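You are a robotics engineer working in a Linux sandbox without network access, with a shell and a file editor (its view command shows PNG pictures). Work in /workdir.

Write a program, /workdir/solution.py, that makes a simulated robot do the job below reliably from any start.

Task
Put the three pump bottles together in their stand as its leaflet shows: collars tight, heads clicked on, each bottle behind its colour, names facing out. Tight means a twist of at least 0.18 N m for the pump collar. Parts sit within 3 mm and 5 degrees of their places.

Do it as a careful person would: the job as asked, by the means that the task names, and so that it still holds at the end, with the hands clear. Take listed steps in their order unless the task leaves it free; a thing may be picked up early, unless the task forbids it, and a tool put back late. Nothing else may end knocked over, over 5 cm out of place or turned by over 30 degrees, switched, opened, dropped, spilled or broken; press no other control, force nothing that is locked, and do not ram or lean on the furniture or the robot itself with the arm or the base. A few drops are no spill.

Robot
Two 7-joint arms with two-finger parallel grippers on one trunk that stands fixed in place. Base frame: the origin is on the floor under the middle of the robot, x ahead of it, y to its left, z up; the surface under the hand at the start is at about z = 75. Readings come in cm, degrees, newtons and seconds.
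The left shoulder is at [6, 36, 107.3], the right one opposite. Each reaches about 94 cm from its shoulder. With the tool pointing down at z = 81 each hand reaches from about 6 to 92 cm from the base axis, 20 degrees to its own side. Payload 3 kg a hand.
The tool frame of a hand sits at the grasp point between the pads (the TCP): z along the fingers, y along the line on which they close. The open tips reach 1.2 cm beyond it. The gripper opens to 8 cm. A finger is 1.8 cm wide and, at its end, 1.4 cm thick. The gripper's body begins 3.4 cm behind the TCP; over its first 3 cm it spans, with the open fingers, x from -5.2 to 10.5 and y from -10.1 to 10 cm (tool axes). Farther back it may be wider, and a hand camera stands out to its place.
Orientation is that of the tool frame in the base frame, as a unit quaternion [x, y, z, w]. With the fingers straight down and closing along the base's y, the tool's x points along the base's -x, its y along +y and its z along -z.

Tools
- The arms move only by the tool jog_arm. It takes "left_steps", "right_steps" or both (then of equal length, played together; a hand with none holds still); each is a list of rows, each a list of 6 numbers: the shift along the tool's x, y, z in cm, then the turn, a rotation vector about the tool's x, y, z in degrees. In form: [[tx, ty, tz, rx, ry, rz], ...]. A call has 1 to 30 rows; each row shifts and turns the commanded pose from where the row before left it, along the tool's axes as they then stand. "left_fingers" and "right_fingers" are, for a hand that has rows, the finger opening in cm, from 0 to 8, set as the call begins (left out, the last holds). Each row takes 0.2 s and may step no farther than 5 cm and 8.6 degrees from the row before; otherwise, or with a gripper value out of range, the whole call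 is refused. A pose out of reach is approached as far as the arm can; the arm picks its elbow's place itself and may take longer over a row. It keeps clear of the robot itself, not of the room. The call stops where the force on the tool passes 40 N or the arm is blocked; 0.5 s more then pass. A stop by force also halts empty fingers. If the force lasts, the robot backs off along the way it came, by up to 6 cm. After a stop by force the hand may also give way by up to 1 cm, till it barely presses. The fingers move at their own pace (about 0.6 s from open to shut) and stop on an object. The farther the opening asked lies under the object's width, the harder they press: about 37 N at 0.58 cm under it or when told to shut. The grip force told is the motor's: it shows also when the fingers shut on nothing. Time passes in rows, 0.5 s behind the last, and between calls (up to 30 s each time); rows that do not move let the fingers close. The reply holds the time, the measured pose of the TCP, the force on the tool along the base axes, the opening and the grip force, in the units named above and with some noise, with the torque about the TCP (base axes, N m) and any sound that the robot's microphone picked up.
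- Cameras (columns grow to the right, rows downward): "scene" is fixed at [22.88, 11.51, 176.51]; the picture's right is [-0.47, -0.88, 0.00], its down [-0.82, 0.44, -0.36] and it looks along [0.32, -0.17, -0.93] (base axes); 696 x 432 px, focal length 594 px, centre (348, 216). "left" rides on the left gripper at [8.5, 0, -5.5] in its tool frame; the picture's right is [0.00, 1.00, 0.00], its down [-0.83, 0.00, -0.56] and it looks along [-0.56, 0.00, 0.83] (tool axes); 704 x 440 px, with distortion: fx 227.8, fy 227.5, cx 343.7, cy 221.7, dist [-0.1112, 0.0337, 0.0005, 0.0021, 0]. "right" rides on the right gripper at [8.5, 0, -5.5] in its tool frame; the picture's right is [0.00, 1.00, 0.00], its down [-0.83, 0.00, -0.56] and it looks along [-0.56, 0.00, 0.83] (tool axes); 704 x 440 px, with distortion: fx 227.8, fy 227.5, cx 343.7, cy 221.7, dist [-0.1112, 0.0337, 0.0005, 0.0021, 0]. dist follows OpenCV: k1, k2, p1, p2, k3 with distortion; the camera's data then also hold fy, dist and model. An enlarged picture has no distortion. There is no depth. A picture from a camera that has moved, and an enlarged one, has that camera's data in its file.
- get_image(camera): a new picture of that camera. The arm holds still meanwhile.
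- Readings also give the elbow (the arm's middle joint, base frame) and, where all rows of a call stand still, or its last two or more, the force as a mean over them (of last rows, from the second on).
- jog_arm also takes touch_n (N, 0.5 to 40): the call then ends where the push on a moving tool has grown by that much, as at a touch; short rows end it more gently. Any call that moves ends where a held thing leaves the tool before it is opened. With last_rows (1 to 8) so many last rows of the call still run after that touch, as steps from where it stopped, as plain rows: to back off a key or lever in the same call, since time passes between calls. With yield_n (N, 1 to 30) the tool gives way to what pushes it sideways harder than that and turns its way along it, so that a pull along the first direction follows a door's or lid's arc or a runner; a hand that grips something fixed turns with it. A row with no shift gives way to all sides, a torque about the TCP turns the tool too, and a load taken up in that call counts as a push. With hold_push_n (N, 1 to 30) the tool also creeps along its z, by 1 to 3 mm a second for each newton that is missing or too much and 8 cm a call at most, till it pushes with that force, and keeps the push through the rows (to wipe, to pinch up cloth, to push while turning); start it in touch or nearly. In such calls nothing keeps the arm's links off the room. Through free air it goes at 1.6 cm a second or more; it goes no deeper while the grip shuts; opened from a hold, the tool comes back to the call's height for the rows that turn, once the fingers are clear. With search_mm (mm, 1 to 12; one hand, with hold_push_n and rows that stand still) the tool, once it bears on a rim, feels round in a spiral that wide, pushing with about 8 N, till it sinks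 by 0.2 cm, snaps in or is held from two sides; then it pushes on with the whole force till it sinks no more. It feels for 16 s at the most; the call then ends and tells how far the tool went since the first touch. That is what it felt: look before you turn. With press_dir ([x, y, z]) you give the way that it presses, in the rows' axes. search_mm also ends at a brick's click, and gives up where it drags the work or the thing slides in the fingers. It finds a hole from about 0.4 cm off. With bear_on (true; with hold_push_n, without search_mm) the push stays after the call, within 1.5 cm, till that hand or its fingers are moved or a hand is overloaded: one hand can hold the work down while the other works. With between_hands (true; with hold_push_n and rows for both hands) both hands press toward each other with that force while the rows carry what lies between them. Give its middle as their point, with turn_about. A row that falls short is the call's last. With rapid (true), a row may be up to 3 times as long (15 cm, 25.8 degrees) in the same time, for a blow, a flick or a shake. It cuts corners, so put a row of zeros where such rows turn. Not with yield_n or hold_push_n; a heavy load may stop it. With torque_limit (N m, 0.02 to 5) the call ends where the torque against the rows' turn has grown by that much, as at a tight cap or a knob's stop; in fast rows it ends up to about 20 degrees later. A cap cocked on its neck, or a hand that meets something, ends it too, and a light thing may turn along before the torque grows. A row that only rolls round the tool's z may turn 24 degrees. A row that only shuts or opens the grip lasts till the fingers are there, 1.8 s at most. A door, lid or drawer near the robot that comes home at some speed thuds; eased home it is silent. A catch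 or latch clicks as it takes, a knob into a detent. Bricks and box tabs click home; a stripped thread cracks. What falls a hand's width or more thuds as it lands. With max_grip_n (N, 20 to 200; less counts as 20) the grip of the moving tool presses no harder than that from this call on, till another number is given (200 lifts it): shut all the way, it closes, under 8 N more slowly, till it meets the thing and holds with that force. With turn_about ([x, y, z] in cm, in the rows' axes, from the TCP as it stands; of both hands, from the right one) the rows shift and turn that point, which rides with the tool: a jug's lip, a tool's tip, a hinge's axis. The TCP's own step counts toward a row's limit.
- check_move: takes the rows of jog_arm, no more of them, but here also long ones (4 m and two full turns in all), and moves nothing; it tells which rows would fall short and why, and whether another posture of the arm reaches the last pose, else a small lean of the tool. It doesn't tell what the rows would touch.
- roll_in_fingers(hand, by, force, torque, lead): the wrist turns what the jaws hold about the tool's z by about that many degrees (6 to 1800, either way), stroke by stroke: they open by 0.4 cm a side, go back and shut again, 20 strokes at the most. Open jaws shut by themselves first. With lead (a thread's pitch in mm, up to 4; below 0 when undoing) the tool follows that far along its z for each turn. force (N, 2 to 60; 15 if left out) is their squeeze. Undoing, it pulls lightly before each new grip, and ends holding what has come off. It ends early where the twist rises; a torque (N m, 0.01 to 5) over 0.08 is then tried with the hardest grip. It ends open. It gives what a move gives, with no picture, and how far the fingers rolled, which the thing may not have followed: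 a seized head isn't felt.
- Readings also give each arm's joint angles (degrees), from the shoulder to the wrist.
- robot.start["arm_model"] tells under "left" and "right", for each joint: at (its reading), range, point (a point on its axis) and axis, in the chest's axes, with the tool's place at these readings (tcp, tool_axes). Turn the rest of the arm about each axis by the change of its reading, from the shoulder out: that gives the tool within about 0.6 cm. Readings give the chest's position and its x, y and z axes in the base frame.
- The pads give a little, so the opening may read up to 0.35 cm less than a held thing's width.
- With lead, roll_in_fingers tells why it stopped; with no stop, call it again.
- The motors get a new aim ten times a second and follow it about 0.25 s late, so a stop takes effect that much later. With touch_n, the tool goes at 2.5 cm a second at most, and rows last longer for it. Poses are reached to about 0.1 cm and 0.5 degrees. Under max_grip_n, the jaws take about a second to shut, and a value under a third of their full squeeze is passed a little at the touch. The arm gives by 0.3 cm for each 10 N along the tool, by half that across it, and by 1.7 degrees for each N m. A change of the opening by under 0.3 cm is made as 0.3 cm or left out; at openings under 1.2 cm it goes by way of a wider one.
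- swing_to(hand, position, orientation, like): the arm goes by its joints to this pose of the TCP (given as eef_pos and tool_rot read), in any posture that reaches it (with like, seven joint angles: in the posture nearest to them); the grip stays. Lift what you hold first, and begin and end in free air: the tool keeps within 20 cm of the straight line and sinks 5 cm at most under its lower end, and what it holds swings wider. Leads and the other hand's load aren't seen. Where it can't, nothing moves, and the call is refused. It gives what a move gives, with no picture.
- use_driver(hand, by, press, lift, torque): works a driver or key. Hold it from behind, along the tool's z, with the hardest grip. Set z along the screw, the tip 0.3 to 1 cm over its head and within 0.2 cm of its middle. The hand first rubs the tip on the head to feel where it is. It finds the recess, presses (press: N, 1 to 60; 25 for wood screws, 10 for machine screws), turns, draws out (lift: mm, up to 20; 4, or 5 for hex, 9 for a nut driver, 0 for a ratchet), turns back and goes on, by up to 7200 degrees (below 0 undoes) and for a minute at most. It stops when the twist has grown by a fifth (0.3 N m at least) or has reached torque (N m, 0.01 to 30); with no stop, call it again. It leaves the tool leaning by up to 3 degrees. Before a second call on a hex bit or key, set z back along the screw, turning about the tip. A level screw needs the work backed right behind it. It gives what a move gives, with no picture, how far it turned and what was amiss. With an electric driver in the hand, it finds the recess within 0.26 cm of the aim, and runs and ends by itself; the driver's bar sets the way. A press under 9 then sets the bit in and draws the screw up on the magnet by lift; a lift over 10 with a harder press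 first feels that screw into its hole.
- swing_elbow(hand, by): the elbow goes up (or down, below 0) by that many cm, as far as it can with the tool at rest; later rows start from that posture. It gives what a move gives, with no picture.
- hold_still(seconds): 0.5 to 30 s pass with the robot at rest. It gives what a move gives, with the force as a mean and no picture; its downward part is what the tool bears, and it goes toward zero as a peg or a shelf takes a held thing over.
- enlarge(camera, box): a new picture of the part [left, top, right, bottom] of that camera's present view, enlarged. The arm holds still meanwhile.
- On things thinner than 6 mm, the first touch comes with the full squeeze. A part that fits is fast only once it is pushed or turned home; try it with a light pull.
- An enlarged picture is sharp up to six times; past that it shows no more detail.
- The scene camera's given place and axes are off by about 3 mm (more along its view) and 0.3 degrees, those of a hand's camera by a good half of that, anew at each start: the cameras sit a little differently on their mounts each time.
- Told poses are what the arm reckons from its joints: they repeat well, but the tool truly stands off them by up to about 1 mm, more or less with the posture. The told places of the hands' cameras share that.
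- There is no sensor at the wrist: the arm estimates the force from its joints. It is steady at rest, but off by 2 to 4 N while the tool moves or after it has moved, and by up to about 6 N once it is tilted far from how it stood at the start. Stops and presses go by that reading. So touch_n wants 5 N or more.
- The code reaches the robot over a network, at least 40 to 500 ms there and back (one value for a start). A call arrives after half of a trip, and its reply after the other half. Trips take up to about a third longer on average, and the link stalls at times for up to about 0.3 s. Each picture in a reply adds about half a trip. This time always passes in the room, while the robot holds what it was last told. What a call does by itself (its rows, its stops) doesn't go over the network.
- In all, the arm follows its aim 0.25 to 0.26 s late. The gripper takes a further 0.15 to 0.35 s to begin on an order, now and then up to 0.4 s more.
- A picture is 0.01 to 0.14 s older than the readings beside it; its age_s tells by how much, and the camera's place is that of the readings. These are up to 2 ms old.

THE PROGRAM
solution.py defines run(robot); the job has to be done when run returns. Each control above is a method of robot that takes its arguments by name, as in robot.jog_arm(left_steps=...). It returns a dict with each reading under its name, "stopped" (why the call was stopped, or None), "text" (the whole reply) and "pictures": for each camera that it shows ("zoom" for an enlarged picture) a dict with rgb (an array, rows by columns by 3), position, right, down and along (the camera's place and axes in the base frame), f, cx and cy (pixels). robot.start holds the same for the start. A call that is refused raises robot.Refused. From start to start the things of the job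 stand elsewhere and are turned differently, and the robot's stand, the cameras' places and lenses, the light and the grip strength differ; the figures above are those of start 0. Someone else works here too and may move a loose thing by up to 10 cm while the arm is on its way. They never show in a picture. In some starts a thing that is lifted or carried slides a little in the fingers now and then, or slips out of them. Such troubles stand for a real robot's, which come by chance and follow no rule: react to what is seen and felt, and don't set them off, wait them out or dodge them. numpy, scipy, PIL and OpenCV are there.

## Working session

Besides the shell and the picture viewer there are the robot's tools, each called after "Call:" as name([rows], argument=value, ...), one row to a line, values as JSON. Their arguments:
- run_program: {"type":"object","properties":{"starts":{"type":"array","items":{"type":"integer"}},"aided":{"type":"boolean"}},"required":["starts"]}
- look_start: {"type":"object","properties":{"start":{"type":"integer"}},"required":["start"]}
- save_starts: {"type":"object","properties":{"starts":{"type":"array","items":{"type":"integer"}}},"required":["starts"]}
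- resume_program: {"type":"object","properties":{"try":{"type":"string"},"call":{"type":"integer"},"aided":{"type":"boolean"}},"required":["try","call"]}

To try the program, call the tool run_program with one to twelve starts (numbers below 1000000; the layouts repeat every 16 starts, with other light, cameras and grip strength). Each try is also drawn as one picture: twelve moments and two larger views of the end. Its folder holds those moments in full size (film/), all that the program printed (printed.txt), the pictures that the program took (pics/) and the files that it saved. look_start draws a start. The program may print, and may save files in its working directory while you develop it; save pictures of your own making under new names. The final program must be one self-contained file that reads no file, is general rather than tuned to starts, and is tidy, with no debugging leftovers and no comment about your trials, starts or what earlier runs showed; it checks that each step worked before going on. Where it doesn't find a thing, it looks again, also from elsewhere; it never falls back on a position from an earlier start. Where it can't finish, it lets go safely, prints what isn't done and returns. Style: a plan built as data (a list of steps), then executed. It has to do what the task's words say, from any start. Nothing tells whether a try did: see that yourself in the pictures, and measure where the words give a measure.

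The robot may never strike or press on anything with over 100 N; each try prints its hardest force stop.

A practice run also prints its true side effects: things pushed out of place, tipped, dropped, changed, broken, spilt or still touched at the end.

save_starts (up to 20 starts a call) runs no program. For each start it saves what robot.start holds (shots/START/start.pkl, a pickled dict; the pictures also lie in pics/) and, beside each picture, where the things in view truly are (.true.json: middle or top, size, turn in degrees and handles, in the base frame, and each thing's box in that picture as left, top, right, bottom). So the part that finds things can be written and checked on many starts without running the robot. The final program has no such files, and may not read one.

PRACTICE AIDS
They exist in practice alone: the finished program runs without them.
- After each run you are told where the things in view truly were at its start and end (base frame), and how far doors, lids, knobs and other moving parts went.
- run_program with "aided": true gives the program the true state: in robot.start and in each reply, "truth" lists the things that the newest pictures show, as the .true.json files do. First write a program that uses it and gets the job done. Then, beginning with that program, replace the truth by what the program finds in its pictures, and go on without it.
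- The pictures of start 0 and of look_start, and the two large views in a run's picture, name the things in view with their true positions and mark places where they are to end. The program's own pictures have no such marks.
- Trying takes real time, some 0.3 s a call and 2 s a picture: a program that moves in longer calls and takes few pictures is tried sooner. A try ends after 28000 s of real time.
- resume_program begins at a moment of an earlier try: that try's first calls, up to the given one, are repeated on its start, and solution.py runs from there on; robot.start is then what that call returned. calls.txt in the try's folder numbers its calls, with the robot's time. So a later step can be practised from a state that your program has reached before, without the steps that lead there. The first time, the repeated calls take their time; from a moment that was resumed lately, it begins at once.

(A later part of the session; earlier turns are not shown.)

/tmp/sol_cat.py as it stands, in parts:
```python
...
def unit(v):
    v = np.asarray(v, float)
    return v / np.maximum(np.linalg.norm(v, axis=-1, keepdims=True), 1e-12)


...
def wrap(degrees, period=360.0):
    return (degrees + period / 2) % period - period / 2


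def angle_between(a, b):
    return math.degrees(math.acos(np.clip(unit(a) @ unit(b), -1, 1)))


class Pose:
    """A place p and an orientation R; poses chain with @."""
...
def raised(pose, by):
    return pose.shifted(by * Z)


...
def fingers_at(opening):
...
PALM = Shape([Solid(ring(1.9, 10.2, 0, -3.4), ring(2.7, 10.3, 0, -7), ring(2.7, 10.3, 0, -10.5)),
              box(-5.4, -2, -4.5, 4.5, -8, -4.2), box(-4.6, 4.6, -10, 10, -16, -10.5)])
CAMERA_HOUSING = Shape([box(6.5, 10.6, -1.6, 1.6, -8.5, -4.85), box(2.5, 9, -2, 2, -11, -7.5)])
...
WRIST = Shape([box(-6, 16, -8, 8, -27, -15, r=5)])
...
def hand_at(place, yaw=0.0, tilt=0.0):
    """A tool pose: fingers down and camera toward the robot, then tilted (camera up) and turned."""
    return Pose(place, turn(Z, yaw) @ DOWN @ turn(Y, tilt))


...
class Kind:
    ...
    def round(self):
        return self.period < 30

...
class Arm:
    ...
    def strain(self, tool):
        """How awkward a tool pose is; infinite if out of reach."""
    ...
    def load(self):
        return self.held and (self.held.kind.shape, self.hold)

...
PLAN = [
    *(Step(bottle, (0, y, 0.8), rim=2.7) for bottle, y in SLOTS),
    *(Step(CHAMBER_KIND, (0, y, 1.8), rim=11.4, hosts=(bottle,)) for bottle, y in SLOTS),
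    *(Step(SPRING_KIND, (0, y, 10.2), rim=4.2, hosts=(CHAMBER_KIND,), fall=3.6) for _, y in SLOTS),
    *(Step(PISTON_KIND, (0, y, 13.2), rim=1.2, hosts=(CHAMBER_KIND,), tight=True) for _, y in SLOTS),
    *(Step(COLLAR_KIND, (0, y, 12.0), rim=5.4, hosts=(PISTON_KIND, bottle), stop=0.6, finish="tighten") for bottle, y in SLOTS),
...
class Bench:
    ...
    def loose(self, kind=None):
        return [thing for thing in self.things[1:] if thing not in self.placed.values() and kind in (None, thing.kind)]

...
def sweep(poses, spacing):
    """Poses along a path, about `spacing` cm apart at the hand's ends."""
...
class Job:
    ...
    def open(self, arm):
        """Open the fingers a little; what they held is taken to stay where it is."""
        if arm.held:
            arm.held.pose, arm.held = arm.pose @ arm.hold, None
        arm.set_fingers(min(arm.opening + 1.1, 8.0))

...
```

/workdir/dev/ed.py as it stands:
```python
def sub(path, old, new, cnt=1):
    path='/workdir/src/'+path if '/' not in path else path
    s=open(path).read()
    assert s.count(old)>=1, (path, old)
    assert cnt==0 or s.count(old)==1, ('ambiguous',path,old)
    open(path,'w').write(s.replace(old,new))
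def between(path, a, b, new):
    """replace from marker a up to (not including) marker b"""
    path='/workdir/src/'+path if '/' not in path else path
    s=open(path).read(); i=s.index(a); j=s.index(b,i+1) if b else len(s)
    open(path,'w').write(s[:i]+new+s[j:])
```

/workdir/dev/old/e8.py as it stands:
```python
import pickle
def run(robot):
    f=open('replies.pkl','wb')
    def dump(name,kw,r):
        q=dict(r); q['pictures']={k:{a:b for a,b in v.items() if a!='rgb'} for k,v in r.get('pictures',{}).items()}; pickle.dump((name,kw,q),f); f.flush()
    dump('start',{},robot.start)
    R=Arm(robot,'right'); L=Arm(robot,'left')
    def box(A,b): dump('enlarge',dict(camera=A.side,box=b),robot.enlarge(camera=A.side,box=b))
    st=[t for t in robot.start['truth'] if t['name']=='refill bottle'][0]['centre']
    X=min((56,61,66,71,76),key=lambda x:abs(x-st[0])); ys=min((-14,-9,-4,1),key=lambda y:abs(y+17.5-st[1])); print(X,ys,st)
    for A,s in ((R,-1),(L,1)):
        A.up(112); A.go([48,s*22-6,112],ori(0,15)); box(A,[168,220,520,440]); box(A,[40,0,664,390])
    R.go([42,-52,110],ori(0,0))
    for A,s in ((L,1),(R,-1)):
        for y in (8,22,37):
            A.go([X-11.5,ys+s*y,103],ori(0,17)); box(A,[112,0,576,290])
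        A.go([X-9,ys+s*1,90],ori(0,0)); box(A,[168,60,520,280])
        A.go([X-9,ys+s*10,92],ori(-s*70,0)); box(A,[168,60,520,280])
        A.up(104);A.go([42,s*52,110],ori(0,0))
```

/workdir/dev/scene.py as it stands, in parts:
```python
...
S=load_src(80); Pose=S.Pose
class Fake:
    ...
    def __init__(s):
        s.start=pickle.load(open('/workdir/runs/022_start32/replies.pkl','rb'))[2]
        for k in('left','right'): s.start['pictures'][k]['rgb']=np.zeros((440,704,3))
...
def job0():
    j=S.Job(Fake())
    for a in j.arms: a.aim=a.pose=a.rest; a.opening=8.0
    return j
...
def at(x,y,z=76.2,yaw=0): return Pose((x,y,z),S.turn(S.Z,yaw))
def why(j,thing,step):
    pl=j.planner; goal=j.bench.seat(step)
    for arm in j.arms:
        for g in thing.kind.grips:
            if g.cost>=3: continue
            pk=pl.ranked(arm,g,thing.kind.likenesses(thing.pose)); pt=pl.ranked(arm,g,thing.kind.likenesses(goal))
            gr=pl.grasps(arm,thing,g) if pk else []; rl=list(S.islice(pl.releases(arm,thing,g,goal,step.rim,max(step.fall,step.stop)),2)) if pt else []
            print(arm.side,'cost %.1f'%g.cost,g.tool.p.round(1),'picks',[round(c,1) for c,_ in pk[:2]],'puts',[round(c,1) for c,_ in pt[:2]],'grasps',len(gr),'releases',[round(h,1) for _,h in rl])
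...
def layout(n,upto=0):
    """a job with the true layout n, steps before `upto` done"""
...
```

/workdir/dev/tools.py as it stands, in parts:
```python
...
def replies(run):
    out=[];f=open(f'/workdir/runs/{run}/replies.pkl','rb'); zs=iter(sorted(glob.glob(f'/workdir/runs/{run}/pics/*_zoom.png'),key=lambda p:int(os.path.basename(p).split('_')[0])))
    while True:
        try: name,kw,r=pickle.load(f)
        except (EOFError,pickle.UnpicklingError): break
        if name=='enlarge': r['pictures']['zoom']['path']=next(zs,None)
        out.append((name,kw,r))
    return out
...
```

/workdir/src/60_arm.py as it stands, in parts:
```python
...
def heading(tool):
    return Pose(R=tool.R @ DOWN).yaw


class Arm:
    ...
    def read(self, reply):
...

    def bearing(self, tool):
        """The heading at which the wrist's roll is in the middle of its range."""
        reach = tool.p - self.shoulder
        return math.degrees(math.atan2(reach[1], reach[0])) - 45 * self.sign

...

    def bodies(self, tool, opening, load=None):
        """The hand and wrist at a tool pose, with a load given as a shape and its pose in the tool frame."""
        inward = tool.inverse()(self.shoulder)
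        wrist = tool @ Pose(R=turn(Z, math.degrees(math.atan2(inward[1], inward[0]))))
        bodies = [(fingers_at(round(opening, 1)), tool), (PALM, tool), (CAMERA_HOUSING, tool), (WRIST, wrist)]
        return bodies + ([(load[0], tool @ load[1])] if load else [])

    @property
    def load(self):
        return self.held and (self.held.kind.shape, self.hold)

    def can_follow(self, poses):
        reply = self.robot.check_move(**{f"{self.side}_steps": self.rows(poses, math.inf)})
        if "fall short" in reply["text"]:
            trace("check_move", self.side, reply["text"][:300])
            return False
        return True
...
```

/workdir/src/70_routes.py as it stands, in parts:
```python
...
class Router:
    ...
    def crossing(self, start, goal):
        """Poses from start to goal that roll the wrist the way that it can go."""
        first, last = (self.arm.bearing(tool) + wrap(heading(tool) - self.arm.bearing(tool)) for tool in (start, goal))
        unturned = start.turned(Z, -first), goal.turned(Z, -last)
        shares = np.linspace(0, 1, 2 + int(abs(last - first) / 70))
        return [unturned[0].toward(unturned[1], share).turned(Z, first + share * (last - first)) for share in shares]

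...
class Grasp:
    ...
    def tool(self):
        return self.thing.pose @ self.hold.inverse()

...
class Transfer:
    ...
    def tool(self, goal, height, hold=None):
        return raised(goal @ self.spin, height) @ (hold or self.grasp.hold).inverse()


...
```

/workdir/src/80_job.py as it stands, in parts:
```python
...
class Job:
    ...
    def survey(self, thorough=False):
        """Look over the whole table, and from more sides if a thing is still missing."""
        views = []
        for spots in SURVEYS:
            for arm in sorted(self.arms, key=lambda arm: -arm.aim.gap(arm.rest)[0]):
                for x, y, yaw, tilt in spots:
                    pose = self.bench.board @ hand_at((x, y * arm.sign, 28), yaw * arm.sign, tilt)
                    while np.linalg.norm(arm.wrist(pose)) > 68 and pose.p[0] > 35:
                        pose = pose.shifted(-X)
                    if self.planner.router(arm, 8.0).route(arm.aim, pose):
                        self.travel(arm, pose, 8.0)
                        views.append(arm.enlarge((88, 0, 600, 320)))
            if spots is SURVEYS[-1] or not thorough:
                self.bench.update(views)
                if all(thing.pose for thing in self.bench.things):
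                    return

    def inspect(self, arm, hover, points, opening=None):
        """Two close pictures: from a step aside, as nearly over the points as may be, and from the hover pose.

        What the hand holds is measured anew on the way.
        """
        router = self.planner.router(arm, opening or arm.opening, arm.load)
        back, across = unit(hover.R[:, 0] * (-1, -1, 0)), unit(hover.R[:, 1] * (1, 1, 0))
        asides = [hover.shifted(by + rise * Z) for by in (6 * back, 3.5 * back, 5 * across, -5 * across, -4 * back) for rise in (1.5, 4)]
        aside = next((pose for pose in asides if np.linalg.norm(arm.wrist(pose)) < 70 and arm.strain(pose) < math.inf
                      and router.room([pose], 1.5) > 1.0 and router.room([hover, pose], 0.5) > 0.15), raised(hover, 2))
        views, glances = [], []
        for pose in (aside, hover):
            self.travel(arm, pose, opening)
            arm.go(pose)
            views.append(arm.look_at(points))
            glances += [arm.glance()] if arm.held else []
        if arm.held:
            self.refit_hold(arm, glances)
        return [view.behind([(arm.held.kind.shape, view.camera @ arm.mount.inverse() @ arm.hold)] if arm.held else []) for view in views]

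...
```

```bash
cd /workdir; cat > /tmp/t1.py <<'E'
from scene import *
for n,k in ((0,19),(2,18),(1,18),(4,18),(14,18)):
    j=layout(n,k); step=S.PLAN[k]; th=j.bench.loose(step.kind)[0]; print('---',n,step); why(j,th,step)
E
./py /tmp/t1.py; ls dev dev/* | head -40; grep -n -i "tray\|strip" runs/0[01]*/printed.txt | head -20
```

```text
--- 0 put in the name strip
left cost 0.0 [0.  9.3 3.5] picks [] puts [] grasps 0 releases []
left cost 0.5 [0.  9.3 3.5] picks [] puts [] grasps 0 releases []
left cost 0.5 [0.  9.3 3.5] picks [] puts [] grasps 0 releases []
left cost 0.0 [ 0.  -9.3  3.5] picks [np.float64(0.4)] puts [] grasps 1 releases []
left cost 0.5 [ 0.  -9.3  3.5] picks [np.float64(0.4)] puts [] grasps 1 releases []
left cost 0.5 [ 0.  -9.3  3.5] picks [np.float64(0.4)] puts [] grasps 1 releases []
right cost 0.0 [0.  9.3 3.5] picks [] puts [np.float64(0.4)] grasps 0 releases [np.float64(0.0)]
right cost 0.5 [0.  9.3 3.5] picks [] puts [np.float64(0.4)] grasps 0 releases [np.float64(0.0)]
right cost 0.5 [0.  9.3 3.5] picks [] puts [np.float64(0.6)] grasps 0 releases [np.float64(0.0)]
right cost 0.0 [ 0.  -9.3  3.5] picks [] puts [] grasps 0 releases []
right cost 0.5 [ 0.  -9.3  3.5] picks [] puts [] grasps 0 releases []
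right cost 0.5 [ 0.  -9.3  3.5] picks [] puts [] grasps 0 releases []
--- 2 put in the drip tray
left cost 0.0 [-1.3  8.8  2.4] picks [np.float64(1.3)] puts [] grasps 0 releases []
left cost 0.3 [-1.3  8.8  2.4] picks [] puts [] grasps 0 releases []
left cost 0.3 [-1.3  8.8  2.4] picks [np.float64(1.1)] puts [] grasps 0 releases []
left cost 0.0 [-1.3 -8.8  2.4] picks [np.float64(1.1)] puts [] grasps 1 releases []
left cost 0.3 [-1.3 -8.8  2.4] picks [np.float64(1.3)] puts [] grasps 0 releases []
left cost 0.3 [-1.3 -8.8  2.4] picks [np.float64(0.9)] puts [] grasps 0 releases []
right cost 0.0 [-1.3  8.8  2.4] picks [np.float64(0.5)] puts [np.float64(0.9)] grasps 0 releases [np.float64(0.0)]
right cost 0.3 [-1.3  8.8  2.4] picks [np.float64(0.5)] puts [np.float64(1.1)] grasps 0 releases [np.float64(0.0)]
right cost 0.3 [-1.3  8.8  2.4] picks [np.float64(0.5)] puts [np.float64(0.7)] grasps 0 releases [np.float64(0.0)]
right cost 0.0 [-1.3 -8.8  2.4] picks [np.float64(0.5)] puts [np.float64(1.2)] grasps 0 releases []
right cost 0.3 [-1.3 -8.8  2.4] picks [np.float64(0.5)] puts [np.float64(1.4)] grasps 0 releases []
right cost 0.3 [-1.3 -8.8  2.4] picks [np.float64(0.5)] puts [np.float64(1.1)] grasps 0 releases []
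--- 1 put in the drip tray
left cost 0.0 [-1.3  8.8  2.4] picks [] puts [] grasps 0 releases []
left cost 0.3 [-1.3  8.8  2.4] picks [] puts [] grasps 0 releases []
left cost 0.3 [-1.3  8.8  2.4] picks [] puts [] grasps 0 releases []
left cost 0.0 [-1.3 -8.8  2.4] picks [] puts [] grasps 0 releases []
left cost 0.3 [-1.3 -8.8  2.4] picks [] puts [] grasps 0 releases []
left cost 0.3 [-1.3 -8.8  2.4] picks [] puts [] grasps 0 releases []
right cost 0.0 [-1.3  8.8  2.4] picks [np.float64(0.5), np.float64(0.9)] puts [] grasps 0 releases []
right cost 0.3 [-1.3  8.8  2.4] picks [np.float64(0.5), np.float64(0.9)] puts [] grasps 0 releases []
right cost 0.3 [-1.3  8.8  2.4] picks [np.float64(0.5), np.float64(0.9)] puts [] grasps 0 releases []
right cost 0.0 [-1.3 -8.8  2.4] picks [np.float64(0.5), np.float64(0.9)] puts [] grasps 0 releases []
right cost 0.3 [-1.3 -8.8  2.4] picks [np.float64(0.5), np.float64(0.9)] puts [] grasps 0 releases []
right cost 0.3 [-1.3 -8.8  2.4] picks [np.float64(0.5), np.float64(0.9)] puts [] grasps 0 releases []
--- 4 put in the drip tray
left cost 0.0 [-1.3  8.8  2.4] picks [] puts [] grasps 0 releases []
left cost 0.3 [-1.3  8.8  2.4] picks [] puts [] grasps 0 releases []
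left cost 0.3 [-1.3  8.8  2.4] picks [] puts [] grasps 0 releases []
left cost 0.0 [-1.3 -8.8  2.4] picks [] puts [] grasps 0 releases []
left cost 0.3 [-1.3 -8.8  2.4] picks [] puts [] grasps 0 releases []
left cost 0.3 [-1.3 -8.8  2.4] picks [] puts [] grasps 0 releases []
right cost 0.0 [-1.3  8.8  2.4] picks [np.float64(0.4)] puts [] grasps 1 releases []
right cost 0.3 [-1.3  8.8  2.4] picks [np.float64(0.4)] puts [] grasps 0 releases []
right cost 0.3 [-1.3  8.8  2.4] picks [np.float64(0.4)] puts [np.float64(1.3)] grasps 0 releases [np.float64(0.0)]
right cost 0.0 [-1.3 -8.8  2.4] picks [np.float64(0.4)] puts [] grasps 1 releases []
right cost 0.3 [-1.3 -8.8  2.4] picks [np.float64(0.4)] puts [] grasps 0 releases []
right cost 0.3 [-1.3 -8.8  2.4] picks [np.float64(0.4)] puts [] grasps 0 releases []
--- 14 put in the drip tray
left cost 0.0 [-1.3  8.8  2.4] picks [np.float64(0.8)] puts [] grasps 1 releases []
left cost 0.3 [-1.3  8.8  2.4] picks [np.float64(1.0)] puts [] grasps 0 releases []
left cost 0.3 [-1.3  8.8  2.4] picks [np.float64(0.6)] puts [] grasps 0 releases []
left cost 0.0 [-1.3 -8.8  2.4] picks [np.float64(0.6)] puts [] grasps 1 releases []
left cost 0.3 [-1.3 -8.8  2.4] picks [np.float64(0.8)] puts [] grasps 0 releases []
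left cost 0.3 [-1.3 -8.8  2.4] picks [np.float64(0.5)] puts [] grasps 0 releases []
right cost 0.0 [-1.3  8.8  2.4] picks [np.float64(0.6)] puts [] grasps 1 releases []
right cost 0.3 [-1.3  8.8  2.4] picks [np.float64(0.6)] puts [] grasps 0 releases []
right cost 0.3 [-1.3  8.8  2.4] picks [np.float64(0.6)] puts [] grasps 0 releases []
right cost 0.0 [-1.3 -8.8  2.4] picks [np.float64(0.6)] puts [] grasps 0 releases []
right cost 0.3 [-1.3 -8.8  2.4] picks [np.float64(0.6)] puts [] grasps 0 releases []
right cost 0.3 [-1.3 -8.8  2.4] picks [np.float64(0.6)] puts [] grasps 0 releases []
dev/calls.py
dev/ed.py
dev/lag.py
dev/rec.py
dev/scene.py
dev/slides.py
dev/sum.py
dev/t_search.py
dev/tools.py

dev:
calls.py
ed.py
lag.py
old
rec.py
scene.py
slides.py
sum.py
t_search.py
tools.py

dev/old:
cam0.py
dimfit.py
e1.py
e2.py
e3.py
e4.py
e5.py
e6.py
e7.py
e8.py
fit_board.py
fit_fingers.py
fit_fingers2.py
fit_parts.py
fit_stand.py
fit_stand2.py
fit_tray.py
runs/003_start8/printed.txt:1:[{'name': 'refill bottle', 'centre': [71.0, 8.5, 82.4], 'size': [5.2, 5.2, 12.4], 'yaw': -90.0, 'tilt': 0, 'foot_top_z': [76.2, 88.6]}, {'name': 'pump chamber', 'centre': [71.0, -26.5, 82.5], 'size': [2.6, 2.6, 12.6], 'yaw': -90.0, 'tilt': 0, 'foot_top_z': [76.2, 88.8]}, {'name': 'pump spring', 'centre': [52.2, -12.5, 77.7], 'size': [1.3, 1.2, 3.0], 'yaw': -170.0, 'tilt': 0, 'foot_top_z': [76.2, 79.2]}, {'name': 'pump piston', 'centre': [75.2, -4.9, 78.3], 'size': [1.4, 1.4, 4.2], 'yaw': 146.0, 'tilt': 0, 'foot_top_z': [76.2, 80.4]}, {'name': 'refill bottle', 'centre': [71.0, 16.9, 82.4], 'size': [5.2, 5.2, 12.4], 'yaw': -86.0, 'tilt': 0, 'foot_top_z': [76.2, 88.6]}, {'name': 'pump chamber', 'centre': [71.0, -34.0, 82.5], 'size': [2.6, 2.6, 12.6], 'yaw': -90.0, 'tilt': 0, 'foot_top_z': [76.2, 88.8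]}, {'name': 'pump spring', 'centre': [45.6, -5.3, 77.7], 'size': [1.3, 1.2, 3.0], 'yaw': 37.0, 'tilt': 0, 'foot_top_z': [76.2, 79.2]}, {'name': 'pump piston', 'centre': [44.9, 16.7, 78.3], 'size': [1.4, 1.4, 4.2], 'yaw': 88.0, 'tilt': 0, 'foot_top_z': [76.2, 80.4]}, {'name': 'refill bottle', 'centre': [71.0, 25.3, 82.4], 'size': [5.2, 5.2, 12.4], 'yaw': -93.0, 'tilt': 0, 'foot_top_z': [76.2, 88.6]}, {'name': 'pump chamber', 'centre': [71.0, -41.5, 82.5], 'size': [2.6, 2.6, 12.6], 'yaw': -90.0, 'tilt': 0, 'foot_top_z': [76.2, 88.8]}, {'name': 'pump spring', 'centre': [63.9, 27.8, 77.7], 'size': [1.3, 1.2, 3.0], 'yaw': 42.0, 'tilt': 0, 'foot_top_z': [76.2, 79.2]}, {'name': 'pump piston', 'centre': [51.5, 22.4, 78.3], 'size': [1.4, 1.4, 4.2], 'yaw': 129.0, 'tilt': 0, 'foot_top_z': [76.2, 80.4]}, {'name': 'drip tray', 'centre': [56.3, -13.0, 77.0], 'size': [19.0, 2.8, 1.7], 'yaw': -86.0, 'tilt': 0, 'foot_top_z': [76.2, 77.9]}, {'name': 'name strip', 'centre': [48.5, 16.0, 77.6], 'size': [20.0, 0.4, 2.8], 'yaw': -90.0, 'tilt': 0, 'foot_top_z': [76.2, 79.0]}, {'name': 'pump collar', 'centre': [62.0, -26.5, 77.6], 'size': [3.5, 3.5, 2.8], 'yaw': -90.0, 'tilt': 0, 'foot_top_z': [76.2, 79.0]}, {'name': 'pump head', 'centre': [52.1, -26.5, 77.2], 'size': [2.6, 5.3, 2.1], 'yaw': -90.0, 'tilt': 0, 'foot_top_z': [76.2, 78.3]}]
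runs/005_start0/printed.txt:42:{'stopped': None, 'text': 'right hand would fall short: row 1 (row 1: the arm is stretched; short by 0.1 cm and 21.0 degrees; no clear posture reaches the last pose from here)', 'right hand would fall short': 'row 1 (row 1: the arm is stretched; short by 0.1 cm and 21.0 degrees; no clear posture reaches the last pose from here)', 'truth': [{'name': 'refill bottle', 'centre': [66.0, 8.5, 82.4], 'size': [5.2, 5.2, 12.4], 'yaw': -90.0, 'tilt': 0, 'foot_top_z': [76.2, 88.6]}, {'name': 'pump chamber', 'centre': [66.0, -26.5, 82.5], 'size': [2.6, 2.6, 12.6], 'yaw': -90.0, 'tilt': 0, 'foot_top_z': [76.2, 88.8]}, {'name': 'pump spring', 'centre': [51.9, 2.8, 77.7], 'size': [1.3, 1.2, 3.0], 'yaw': -165.0, 'tilt': 0, 'foot_top_z': [76.2, 79.2]}, {'name': 'pump piston', 'centre': [56.8, 5.5, 78.3], 'size': [1.4, 1.4, 4.2], 'yaw': -48.0, 'tilt': 0, 'foot_top_z': [76.2, 80.4]}, {'name': 'refill bottle', 'centre': [66.0, 16.9, 82.4], 'size': [5.2, 5.2, 12.4], 'yaw': -86.0, 'tilt': 0, 'foot_top_z': [76.2, 88.6]}, {'name': 'pump chamber', 'centre': [66.0, -34.0, 82.5], 'size': [2.6, 2.6, 12.6], 'yaw': -90.0, 'tilt': 0, 'foot_top_z': [76.2, 88.8]}, {'name': 'pump spring', 'centre': [41.2, 20.8, 77.7], 'size': [1.3, 1.2, 3.0], 'yaw': 23.0, 'tilt': 0, 'foot_top_z': [76.2, 79.2]}, {'name': 'pump piston', 'centre': [40.6, 17.7, 78.3], 'size': [1.4, 1.4, 4.2], 'yaw': -146.0, 'tilt': 0, 'foot_top_z': [76.2, 80.4]}, {'name': 'refill bottle', 'centre': [65.5, 26.5, 82.4], 'size': [5.2, 5.2, 12.4], 'yaw': -82.0, 'tilt': 0, 'foot_top_z': [76.2, 88.6]}, {'name': 'pump chamber', 'centre': [66.0, -41.5, 82.5], 'size': [2.6, 2.6, 12.6], 'yaw': -90.0, 'tilt': 0, 'foot_top_z': [76.2, 88.8]}, {'name': 'pump spring', 'centre': [60.6, 16.4, 77.7], 'size': [1.3, 1.2, 3.0], 'yaw':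 20.0, 'tilt': 0, 'foot_top_z': [76.2, 79.2]}, {'name': 'pump piston', 'centre': [48.1, 5.2, 78.3], 'size': [1.4, 1.4, 4.2], 'yaw': -31.0, 'tilt': 0, 'foot_top_z': [76.2, 80.4]}, {'name': 'drip tray', 'centre': [46.5, -10.5, 77.0], 'size': [19.0, 2.8, 1.7], 'yaw': -54.0, 'tilt': 0, 'foot_top_z': [76.2, 77.9]}, {'name': 'name strip', 'centre': [43.5, 16.0, 77.6], 'size': [20.0, 0.4, 2.8], 'yaw': -90.0, 'tilt': 0, 'foot_top_z': [76.2, 79.0]}, {'name': 'pump collar', 'centre': [57.0, -26.5, 77.6], 'size': [3.5, 3.5, 2.8], 'yaw': -90.0, 'tilt': 0, 'foot_top_z': [76.2, 79.0]}, {'name': 'pump head', 'centre': [47.1, -26.5, 77.2], 'size': [2.6, 5.3, 2.1], 'yaw': -90.0, 'tilt': 0, 'foot_top_z': [76.2, 78.3]}], 'pictures': {}}
```

```bash
cd /workdir; python3 - <<'E'
import pickle,numpy as np
np.set_printoptions(precision=2,suppress=True,linewidth=200)
s=pickle.load(open('shots/0/start.pkl','rb'))
for side in('left','right'):
    m=s['arm_model'][side]
    for k,v in m.items(): print(side,k,np.array(v).tolist() if not isinstance(v,dict) else v)
E
grep -l -i "strip\|tray" dev/old/*.py; grep -n -i -A12 "strip" dev/old/e6.py dev/old/e7.py dev/old/e8.py | cut -c1-220 | head -70
```

```text
left at [6.34, -4.62, 7.19, 127.67, 0.64, 56.98, 13.11]
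left range [[-164.0, 164.0], [-99.0, 99.0], [-164.0, 164.0], [6.0, 174.0], [-164.0, 164.0], [-33.0, 179.0], [-209.0, 119.0]]
left point [[6.0, 36.0, 0.0], [6.0, 36.0, 0.0], [3.47, 36.28, 31.5], [11.47, 34.35, 32.16], [47.16, 25.92, 18.11], [47.16, 25.92, 18.11], [55.72, 23.93, 7.4]]
left axis [[0.0, 0.0, -1.0], [0.1104, 0.9939, 0.0], [0.08, -0.0089, -0.9968], [0.2336, 0.9723, 0.0101], [-0.816, 0.1904, 0.5459], [0.2276, 0.9738, 0.0006], [0.0009, -0.0009, 1.0]]
left slides [False, False, False, False, False, False, False]
left tcp [55.71, 23.94, -2.6]
left tool_axes [[-1.0, 0.0007, 0.0009], [0.0007, 1.0, 0.0009], [-0.0009, 0.0009, -1.0]]
right at [7.67, -5.76, 5.46, 123.08, 0.62, 62.7, 12.85]
right range [[-164.0, 164.0], [-99.0, 99.0], [-164.0, 164.0], [6.0, 174.0], [-164.0, 164.0], [-33.0, 179.0], [-209.0, 119.0]]
right point [[6.0, -36.0, 0.0], [6.0, -36.0, 0.0], [2.86, -36.42, 31.44], [10.85, -34.55, 32.26], [47.78, -26.06, 21.95], [47.78, -26.06, 21.95], [56.36, -24.1, 11.24]]
right axis [[0.0, 0.0, 1.0], [-0.1335, 0.9911, 0.0], [-0.0994, -0.0134, 0.995], [-0.2268, 0.9739, -0.0096], [0.8661, 0.1971, -0.4594], [-0.2219, 0.9751, 0.0], [-0.0009, -0.0002, -1.0]]
right slides [False, False, False, False, False, False, False]
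right tcp [56.35, -24.11, 1.24]
right tool_axes [[-1.0, 0.0005, 0.0009], [0.0005, 1.0, -0.0002], [-0.0009, -0.0002, -1.0]]
dev/old/e6.py
dev/old/fit_tray.py
dev/old/survey_data.py
dev/old/e6.py:18:    L.go(fr(S,0,[-7.79,9.3,86]),step=2);  show(L.zoom([51,-4,80],1.6),'strip')
dev/old/e6.py:19:    L.up(82.6,step=1,touch_n=8); show(L.zoom([51,-4,80],1.6),'strip')
dev/old/e6.py:20:    L.up(80.0,step=.2,touch_n=6); show(L.zoom([51,-4,80],1.6),'strip')
dev/old/e6.py:21:    L.grip(1.6); L.up(85); show(L.zoom([51,-4,80],1.6),'strip','tray','bottle')
dev/old/e6.py-22-    L.go([44,12,88]); L.go([44,0,90],ori(0,-10)); L.zoom([51,-4,80],1.6)
```

```bash
cd /workdir; cat > dev/ik.py <<'E'
import pickle,numpy as np
from scipy.spatial.transform import Rotation as Ro
_s=pickle.load(open('/workdir/shots/0/start.pkl','rb'))
class IK:
    def __init__(s,side):
        m=_s['arm_model'][side]; s.at=np.array(m['at']); s.rng=np.array(m['range']); c=np.array(_s['chest position'])
        s.p=np.array(m['point'])+c; s.a=np.array(m['axis']); s.a/=np.linalg.norm(s.a,axis=1)[:,None]; s.tp=np.array(m['tcp'])+c; s.tR=np.array(m['tool_axes']).T
        u,_,v=np.linalg.svd(s.tR); s.tR=u@v
    def fk(s,q):
        R=np.eye(3); t=np.zeros(3); A=[];P=[]
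        for i in range(7):
            A.append(R@s.a[i]); P.append(R@s.p[i]+t)
            Q=Ro.from_rotvec(s.a[i]*np.radians(q[i]-s.at[i])).as_matrix(); t=t+R@(s.p[i]-Q@s.p[i]); R=R@Q
        return R@s.tp+t,R@s.tR,np.array(A),np.array(P)
    def solve(s,p,R,q,pull=0.05,n=60,limit=True):
        q=q.copy()
        for _ in range(n):
            tp,tR,A,P=s.fk(q); e=np.r_[(p-tp)/30,Ro.from_matrix(R@tR.T).as_rotvec()]
            J=np.vstack([np.cross(A,tp-P).T/30,A.T]); Ji=J.T@np.linalg.inv(J@J.T+1e-4*np.eye(6))
            lo,hi=s.rng.T; g=-np.radians(q-s.at)*pull+(np.maximum(lo+20-q,0)-np.maximum(q-hi+20,0))/20*0.15*limit
            d=Ji@e+(np.eye(7)-Ji@J)@g; d*=min(1,0.3/np.abs(d).max())
            q=np.clip(q+np.degrees(d),lo,hi)
        tp,tR,A,P=s.fk(q)
        return q,np.linalg.norm(p-tp),np.degrees(Ro.from_matrix(R@tR.T).magnitude()),P[3]
    def along(s,poses,q=None,**k):
        q=s.at.copy() if q is None else q
        for P in poses[:-1]: q=s.solve(P.p,P.R,q,n=4,**k)[0]
        return s.solve(poses[-1].p,poses[-1].R,q,**k)
E
cat > /tmp/t1.py <<'E'
from scene import *
from ik import *
j=job0(); arm=j.arms[0]; ik=IK('left'); start=S.hand_at((55.7,24,104.7))
def test(x,y,z,yaw,tilt):
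    g=S.hand_at((x,y,z),yaw,tilt); q,d,a,el=ik.along(list(S.sweep([start,S.raised(g,20),g],4)))
    m=np.minimum(q-ik.rng[:,0],ik.rng[:,1]-q); return f'{"ok" if d<.1 and a<.5 else "NO"} m{m.min():.0f}@{m.argmin()+1} q5={q[4]:.0f} s{arm.strain(g):.1f}'
for name,yaw,tilt,dy in (('own side,cam up',90,50,9.3),('own side,cam down',-90,-45,9.3),('far side,cam up',-90,50,-9.3)):
    print(name)
    for ys in (14,9,4,1,-4,-9,-14):
        print(' ys',ys,' | '.join(test(x-7.76,ys+dy,81.3,yaw,tilt) for x in (54,59,64,69,74)))
E
./py /tmp/t1.py
```

```text
own side,cam up
 ys 14 ok m29@4 q5=77 sinf | ok m37@4 q5=73 sinf | ok m46@4 q5=68 sinf | ok m55@4 q5=64 sinf | ok m60@2 q5=58 sinf
 ys 9 ok m30@4 q5=84 sinf | ok m38@4 q5=78 sinf | ok m47@4 q5=72 sinf | ok m56@4 q5=67 sinf | ok m59@2 q5=61 sinf
 ys 4 ok m32@4 q5=89 sinf | ok m40@4 q5=83 sinf | ok m48@4 q5=76 sinf | ok m57@4 q5=69 sinf | ok m58@2 q5=62 sinf
 ys 1 ok m34@4 q5=92 sinf | ok m42@4 q5=85 sinf | ok m50@4 q5=78 sinf | ok m59@4 q5=70 sinf | ok m57@2 q5=63 sinf
 ys -4 ok m38@4 q5=97 sinf | ok m45@4 q5=88 sinf | ok m53@4 q5=80 sinf | ok m60@2 q5=71 sinf | ok m55@2 q5=63 sinf
 ys -9 ok m43@4 q5=100 sinf | ok m50@4 q5=90 sinf | ok m57@4 q5=81 sinf | ok m58@2 q5=71 sinf | ok m52@2 q5=62 sinf
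 ys -14 ok m48@4 q5=102 sinf | ok m55@4 q5=91 sinf | ok m59@2 q5=80 sinf | ok m54@2 q5=69 sinf | ok m49@2 q5=60 sinf
own side,cam down
 ys 14 ok m28@4 q5=75 s0.4 | ok m36@4 q5=68 s0.4 | ok m44@4 q5=57 s0.4 | ok m52@4 q5=34 s0.4 | ok m47@2 q5=14 s0.4
 ys 9 ok m30@4 q5=82 s0.4 | ok m37@4 q5=73 s0.4 | ok m45@4 q5=59 s0.4 | ok m51@4 q5=26 s0.4 | ok m43@2 q5=7 s0.4
 ys 4 ok m32@4 q5=87 s0.8 | ok m40@4 q5=78 s0.4 | ok m46@4 q5=59 s0.4 | ok m45@2 q5=11 s0.4 | ok m39@2 q5=-0 s0.4
 ys 1 ok m34@4 q5=90 s1.1 | ok m41@4 q5=80 s0.6 | ok m47@4 q5=55 s0.4 | ok m41@2 q5=1 s0.4 | ok m37@2 q5=-4 s0.4
 ys -4 ok m38@4 q5=94 s1.4 | ok m45@4 q5=82 s0.9 | ok m43@6 q5=24 s0.4 | ok m37@2 q5=-11 s0.4 | ok m34@2 q5=-8 s0.4
 ys -9 ok m43@4 q5=97 s1.5 | ok m50@4 q5=83 s1.0 | ok m39@2 q5=-12 s0.6 | ok m34@2 q5=-17 s0.4 | ok m32@2 q5=-11 s0.4
 ys -14 ok m49@4 q5=98 s1.7 | ok m39@6 q5=59 s1.2 | ok m35@2 q5=-24 s0.7 | ok m32@2 q5=-19 s0.5 | ok m31@2 q5=-11 s0.5
far side,cam up
 ys 14 ok m59@2 q5=-37 s0.4 | ok m55@2 q5=-38 s0.4 | ok m50@2 q5=-38 s0.4 | ok m43@2 q5=-37 s0.4 | ok m33@2 q5=-35 s1.1
 ys 9 ok m54@2 q5=-35 s0.4 | ok m49@2 q5=-35 s0.4 | ok m43@2 q5=-35 s0.4 | ok m34@2 q5=-34 s1.0 | NO m22@2 q5=-21 sinf
 ys 4 ok m47@2 q5=-32 s0.5 | ok m42@2 q5=-33 s0.6 | ok m34@2 q5=-32 s1.2 | NO m13@2 q5=-20 sinf | NO m6@4 q5=-4 sinf
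 ys 1 ok m43@2 q5=-31 s0.6 | ok m36@2 q5=-31 s1.1 | ok m14@2 q5=-34 sinf | NO m18@2 q5=-8 sinf | NO m8@4 q5=-4 sinf
 ys -4 ok m31@2 q5=-27 s1.5 | NO m22@2 q5=-16 sinf | NO m7@4 q5=-5 sinf | NO m4@4 q5=-1 sinf | NO m23@2 q5=-2 sinf
 ys -9 NO m25@2 q5=-7 sinf | NO m23@2 q5=-7 sinf | NO m21@2 q5=-6 sinf | NO m20@2 q5=-5 sinf | NO m22@2 q5=-4 sinf
 ys -14 NO m25@2 q5=-2 sinf | NO m9@4 q5=-3 sinf | NO m11@4 q5=-4 sinf | NO m18@2 q5=-1 sinf | NO m10@4 q5=-3 sinf
```

```bash
cd /workdir; cat > /tmp/e.py <<'E'
from ed import *
between('60_arm.py','    def bearing(self, tool):','    @property\n    def load(self):','''    def posture(self, tool):
        """With the elbow up: the wrist's distance from the shoulder, the forearm's direction, and the way
        (in the tool frame) from the flange back to the wrist."""
        axis = tool.R[:, 2]
        flange = tool.p - 21 * axis - self.shoulder
        forearm = flange * (1, 1, 0)
        for _ in range(2):
            back = unit((forearm @ axis) * axis - forearm)
            wrist = flange + 8.8 * back
            stretch = np.linalg.norm(wrist)
            slope = math.acos(-wrist[2] / stretch) - math.acos(min((stretch ** 2 + 476) / (78.6 * stretch), 1)) - 0.21
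            forearm = math.sin(slope) * unit(wrist * (1, 1, 0)) - math.cos(slope) * Z
        return stretch, forearm, back @ tool.R

    def roll(self, back):
        """How far the last joint is from the middle of its range."""
        return wrap(math.degrees(math.atan2(back[1], back[0])) + 45 * self.sign)

    def winding(self, tool):
        """The heading of a tool pose, give or take the whole turns that the last joint needs for it."""
        reach = tool.p - self.shoulder
        about = math.degrees(math.atan2(reach[1], reach[0])) - 45 * self.sign + self.roll(self.posture(tool)[2])
        return about + wrap(heading(tool) - about)

    def strain(self, tool):
        """How awkward a tool pose is; infinite if out of reach."""
        stretch, forearm, back = self.posture(tool)
        axis, roll = tool.R[:, 2], abs(self.roll(back))
        if stretch > 71 or stretch < 18 or roll > 145 or axis[2] > -0.42:
            return math.inf
        twist = angle_between(np.cross(forearm, axis), np.cross(Z, forearm))
        return (abs(heading(tool)) / 240 + max(roll - 100, 0) / 45 + max(stretch - 66, 0) / 5 + max(twist - 80, 0) / 30
                + max(20 - angle_between(forearm, axis), 0) / 15 + max(-self.sign * tool.p[1], 0) / 60)

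    def bodies(self, tool, opening, load=None):
        """The hand and wrist at a tool pose, with a load given as a shape and its pose in the tool frame."""
        back = self.posture(tool)[2]
        wrist = tool @ Pose(R=np.column_stack([back, np.cross(Z, back), Z]))
        bodies = [(fingers_at(round(opening, 1)), tool), (PALM, tool), (CAMERA_HOUSING, tool), (WRIST, wrist)]
        return bodies + ([(load[0], tool @ load[1])] if load else [])

''')
sub('70_routes.py',"first, last = (self.arm.bearing(tool) + wrap(heading(tool) - self.arm.bearing(tool)) for tool in (start, goal))","first, last = self.arm.winding(start), self.arm.winding(goal)")
sub('80_job.py',"np.linalg.norm(arm.wrist(pose)) > 68","arm.posture(pose)[0] > 68")
sub('80_job.py',"np.linalg.norm(arm.wrist(pose)) < 70","arm.posture(pose)[0] < 70")
E
./py /tmp/e.py; cat > /tmp/t2.py <<'E'
from scene import *
from ik import *
j=job0()
for side,arm in zip(('left','right'),j.arms):
    ik=IK(side); start=S.hand_at((55.7,24*arm.sign,104.7))
    for x,y,yaw,tilt in ((50,10,0,0),(50,10,60,0),(50,10,-120,0),(46,10,90,50),(66,0,90,50),(50,10,-90,50),(60,10,-90,-45),(70,0,0,-45),(45,10,0,-45),(45,10,0,45),(60,30,-150,30)):
        g=S.hand_at((x,y*arm.sign,81),yaw*arm.sign,tilt); q,d,a,el=ik.along(list(S.sweep([start,S.raised(g,20),g],4)))
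        st,f,b=arm.posture(g)
        print(side,(x,y,yaw,tilt),q.round(),'| roll %.0f(%.0f) bend %.0f twist %.0f stretch %.0f winding %.0f strain %.1f'%(arm.roll(b)*arm.sign,q[6]+45,S.angle_between(f,g.R[:,2]),S.angle_between(np.cross(f,g.R[:,2]),np.cross(S.Z,f)),st,arm.winding(g),arm.strain(g)))
E
./py /tmp/t2.py
```

```text
left (50, 10, 0, 0) [ 23.  22.   6. 135.  -6.  24.  35.] | roll 76(80) bend 24 twist 0 stretch 43 winding 0 strain 0.0
left (50, 10, 60, 0) [ 35.  22.  -4. 135.   4.  24.  88.] | roll 136(133) bend 24 twist 0 stretch 43 winding 60 strain 1.0
left (50, 10, -120, 0) [ -0.  25.  28. 134. -27.  26. -71.] | roll -44(-26) bend 24 twist 0 stretch 43 winding -120 strain 0.5
left (46, 10, 90, 50) [  7.  22.  16. 140.  93.  40.  25.] | roll 49(70) bend 45 twist 91 stretch 43 winding 90 strain 0.7
left (66, 0, 90, 50) [ 5. 47. 23. 99. 62. 34. 56.] | roll 84(101) bend 46 twist 75 stretch 60 winding 90 strain 0.4
left (50, 10, -90, 50) [ 34.  38.   9. 107. -40.  79. -23.] | roll 23(22) bend 77 twist 36 stretch 55 winding -90 strain 0.4
left (60, 10, -90, -45) [-38.  57.  56. 123.   4.  16. -93.] | roll -106(-48) bend 44 twist 73 stretch 53 winding -90 strain 0.5
left (70, 0, 0, -45) [ 26.  47.   3.  94. -97.  21. 117.] | roll -169(162) bend 21 twist 77 stretch 63 winding -360 strain inf
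left (45, 10, 0, -45) [-73. -53. 123. 156.   0. -29.  71.] | roll -132(116) bend 31 twist 116 stretch 41 winding -360 strain 1.9
left (45, 10, 0, 45) [ 13.  35.  14. 111.  12.  75.  20.] | roll 58(65) bend 77 twist 19 stretch 54 winding -0 strain 0.0
left (60, 30, -150, 30) [  4.  25.  -1. 130. -91.  16. -59.] | roll 21(-14) bend 18 twist 68 stretch 50 winding -150 strain 0.7
right (50, 10, 0, 0) [ 24.  22.   6. 135.  -5.  24.  34.] | roll 76(79) bend 24 twist 0 stretch 43 winding 0 strain 0.0
right (50, 10, 60, 0) [ 37.  22.  -5. 135.   5.  24.  87.] | roll 136(132) bend 24 twist 0 stretch 43 winding -60 strain 1.0
right (50, 10, -120, 0) [  0.  25.  27. 134. -26.  26. -71.] | roll -44(-26) bend 24 twist 0 stretch 43 winding 120 strain 0.5
right (46, 10, 90, 50) [ 10.  21.  13. 140.  94.  41.  25.] | roll 49(70) bend 45 twist 91 stretch 43 winding -90 strain 0.7
right (66, 0, 90, 50) [ 7. 47. 21. 98. 64. 36. 55.] | roll 84(100) bend 46 twist 75 stretch 60 winding -90 strain 0.4
right (50, 10, -90, 50) [ 34.  38.   9. 107. -40.  79. -23.] | roll 23(22) bend 77 twist 36 stretch 55 winding 90 strain 0.4
right (60, 10, -90, -45) [ -34.   52.   54.  123.   20.   17. -104.] | roll -106(-59) bend 44 twist 73 stretch 53 winding 90 strain 0.5
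right (70, 0, 0, -45) [ 67.  59. -42. 104.  -9.  -7.  62.] | roll -169(107) bend 21 twist 77 stretch 63 winding 360 strain inf
right (45, 10, 0, -45) [-73. -53. 123. 156.  -0. -29.  71.] | roll -132(116) bend 31 twist 116 stretch 41 winding 360 strain 1.9
right (45, 10, 0, 45) [ 15.  35.  12. 111.  12.  75.  20.] | roll 58(65) bend 77 twist 19 stretch 54 winding 0 strain 0.0
right (60, 30, -150, 30) [  5.  25.  -1. 130. -91.  15. -59.] | roll 21(-14) bend 18 twist 68 stretch 50 winding 150 strain 0.7
```

```bash
cd /workdir; cat > /tmp/e.py <<'E'
from ed import *
between('60_arm.py','    def posture(self, tool):','    def roll(self, back):','''    def posture(self, tool):
        """With the elbow up: the wrist's distance from the shoulder, its bend downward and sideways,
        and the way from the flange back to the wrist (in the tool frame)."""
        axis = tool.R[:, 2]
        flange = tool.p - 21 * axis - self.shoulder
        outward = unit(flange * (1, 1, 0))
        stretch = np.linalg.norm(flange - 8.8 * unit(flange - (flange @ axis) * axis))
        slope = angle_between(flange, -Z) - math.degrees(math.acos(min((stretch ** 2 + 476) / (78.6 * stretch), 1))) - 14
        lead = math.sin(math.radians(slope + 25)) * outward - math.cos(math.radians(slope + 25)) * Z
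        back = unit((lead @ axis) * axis - lead)
        bend = slope - math.degrees(math.atan2(axis @ outward, -axis[2])), 90 - angle_between(axis, np.cross(Z, outward))
        return np.linalg.norm(flange + 8.8 * back), bend, back @ tool.R

''')
between('60_arm.py','        stretch, forearm, back = self.posture(tool)','    def bodies(self','''        stretch, (down, sideways), back = self.posture(tool)
        roll = abs(self.roll(back))
        if stretch > 71 or stretch < 18 or roll > 145 or tool.R[2, 2] > -0.42 or down < -10 - abs(sideways) / 3:
            return math.inf
        straight = max(20 - math.hypot(max(down, 0), sideways), -down, 0)
        return (abs(heading(tool)) / 240 + max(roll - 100, 0) / 45 + max(stretch - 66, 0) / 5 + straight / 15
                + max(-self.sign * tool.p[1], 0) / 60)

''')
E
./py /tmp/e.py; cat > /tmp/t2.py <<'E'
from scene import *
from ik import *
j=job0()
for side,arm in zip(('left',),j.arms):
    ik=IK(side); start=S.hand_at((55.7,24*arm.sign,104.7))
    for x,y,yaw,tilt in ((50,10,0,0),(50,10,60,0),(50,10,-120,0),(46,10,90,50),(66,0,90,50),(35,35,90,50),(50,10,-90,50),(60,10,-90,-45),(70,0,0,-45),(78,-10,0,-45),(78,-10,0,-30),(45,10,0,-45),(45,10,0,-15),(45,10,0,45),(60,30,-150,30)):
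        g=S.hand_at((x,y*arm.sign,81),yaw*arm.sign,tilt); q,d,a,el=ik.along(list(S.sweep([start,S.raised(g,20),g],4)))
        st,bend,b=arm.posture(g); P=ik.fk(q)[3]
        print(side,(x,y,yaw,tilt),q.round(),'| roll %.0f(%.0f) bend %.0f %.0f stretch %.0f(%.0f) winding %.0f strain %.1f'%(arm.roll(b)*arm.sign,q[6]+45,*bend,st,np.linalg.norm(P[4]-P[0]),arm.winding(g),arm.strain(g)))
# against the recorded joints
err=[]
for run in('022_start32','022_start36','022_start33','022_start42'):
    for name,kw,r in replies(run):
        if name=='jog_arm':
            for arm in j.arms:
                if f'{arm.side}_steps' in kw:
                    arm.read(r); st,bend,b=arm.posture(arm.pose); P=IK(arm.side).fk(arm.joints)[3]
                    err.append((arm.roll(b)*arm.sign-arm.joints[6]-45,np.hypot(*bend)-abs(arm.joints[5]),st-np.linalg.norm(P[4]-P[0]),arm.joints[5]))
err=np.array(err); print(np.percentile(err,[0,1,10,50,90,99,100],axis=0))
E
./py /tmp/t2.py; ./py /tmp/t1.py | sed -n 1,8p
```

```text
left (50, 10, 0, 0) [ 23.  22.   6. 135.  -6.  24.  35.] | roll 76(80) bend 23 0 stretch 43(43) winding 0 strain 0.0
left (50, 10, 60, 0) [ 35.  22.  -4. 135.   4.  24.  88.] | roll 136(133) bend 23 0 stretch 43(43) winding 60 strain 1.0
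left (50, 10, -120, 0) [ -0.  25.  28. 134. -27.  26. -71.] | roll -44(-26) bend 23 0 stretch 43(43) winding -120 strain 0.5
left (46, 10, 90, 50) [  7.  22.  16. 140.  93.  40.  25.] | roll 87(70) bend -9 -48 stretch 38(40) winding 90 strain 1.0
left (66, 0, 90, 50) [ 5. 47. 23. 99. 62. 34. 56.] | roll 116(101) bend 10 -47 stretch 57(58) winding 90 strain 0.7
left (35, 35, 90, 50) [-12.  10.  -6. 160.  64.  55.  12.] | roll 69(57) bend 28 -43 stretch 28(29) winding 90 strain 0.4
left (50, 10, -90, 50) [ 34.  38.   9. 107. -40.  79. -23.] | roll 10(22) bend 67 34 stretch 55(55) winding -90 strain 0.4
left (60, 10, -90, -45) [-38.  57.  56. 123.   4.  16. -93.] | roll -73(-48) bend 10 -44 stretch 49(48) winding -90 strain 0.4
left (70, 0, 0, -45) [ 26.  47.   3.  94. -97.  21. 117.] | roll 127(162) bend -8 25 stretch 57(60) winding 0 strain 1.2
left (78, -10, 0, -45) [ 52.  71. -30.  64. -16.  16.  64.] | roll 106(109) bend 11 26 stretch 68(68) winding 0 strain 0.7
left (78, -10, 0, -30) [ 40.  70. -11.  54. -15.  33.  49.] | roll 89(94) bend 32 17 stretch 70(70) winding 0 strain 0.9
left (45, 10, 0, -45) [-73. -53. 123. 156.   0. -29.  71.] | roll -179(116) bend -30 31 stretch 36(32) winding -360 strain inf
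left (45, 10, 0, -15) [ 47.  18. -18. 147. -40.   4.  72.] | roll 98(117) bend 4 9 stretch 35(36) winding -0 strain 0.7
left (45, 10, 0, 45) [ 13.  35.  14. 111.  12.  75.  20.] | roll 65(65) bend 70 -18 stretch 54(53) winding -0 strain 0.0
left (60, 30, -150, 30) [  4.  25.  -1. 130. -91.  16. -59.] | roll -51(-14) bend -5 20 stretch 41(45) winding -150 strain 1.0
[[-20.567 -64.395  -2.874  11.4  ]
 [-14.827  -9.028  -0.438  15.972]
 [ -8.446  -5.234  -0.174  30.   ]
 [ -2.539  -2.761   0.013  51.5  ]
 [  1.255  -0.246   0.138  76.4  ]
 [  8.596   3.367   0.226  90.956]
 [315.619   5.719   0.285 107.4  ]]
own side,cam up
 ys 14 ok m29@4 q5=77 s0.4 | ok m37@4 q5=73 s0.4 | ok m46@4 q5=68 s0.4 | ok m55@4 q5=64 s0.4 | ok m60@2 q5=58 s0.4
 ys 9 ok m30@4 q5=84 s0.4 | ok m38@4 q5=78 s0.4 | ok m47@4 q5=72 s0.4 | ok m56@4 q5=67 s0.4 | ok m59@2 q5=61 s0.5
 ys 4 ok m32@4 q5=89 s0.6 | ok m40@4 q5=83 s0.4 | ok m48@4 q5=76 s0.4 | ok m57@4 q5=69 s0.4 | ok m58@2 q5=62 s0.5
 ys 1 ok m34@4 q5=92 s0.9 | ok m42@4 q5=85 s0.5 | ok m50@4 q5=78 s0.4 | ok m59@4 q5=70 s0.4 | ok m57@2 q5=63 s0.6
 ys -4 ok m38@4 q5=97 s1.2 | ok m45@4 q5=88 s0.8 | ok m53@4 q5=80 s0.4 | ok m60@2 q5=71 s0.5 | ok m55@2 q5=63 s0.6
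 ys -9 ok m43@4 q5=100 s1.5 | ok m50@4 q5=90 s1.0 | ok m57@4 q5=81 s0.7 | ok m58@2 q5=71 s0.6 | ok m52@2 q5=62 s0.7
 ys -14 ok m48@4 q5=102 s1.7 | ok m55@4 q5=91 s1.3 | ok m59@2 q5=80 s1.0 | ok m54@2 q5=69 s0.8 | ok m49@2 q5=60 s0.9
```

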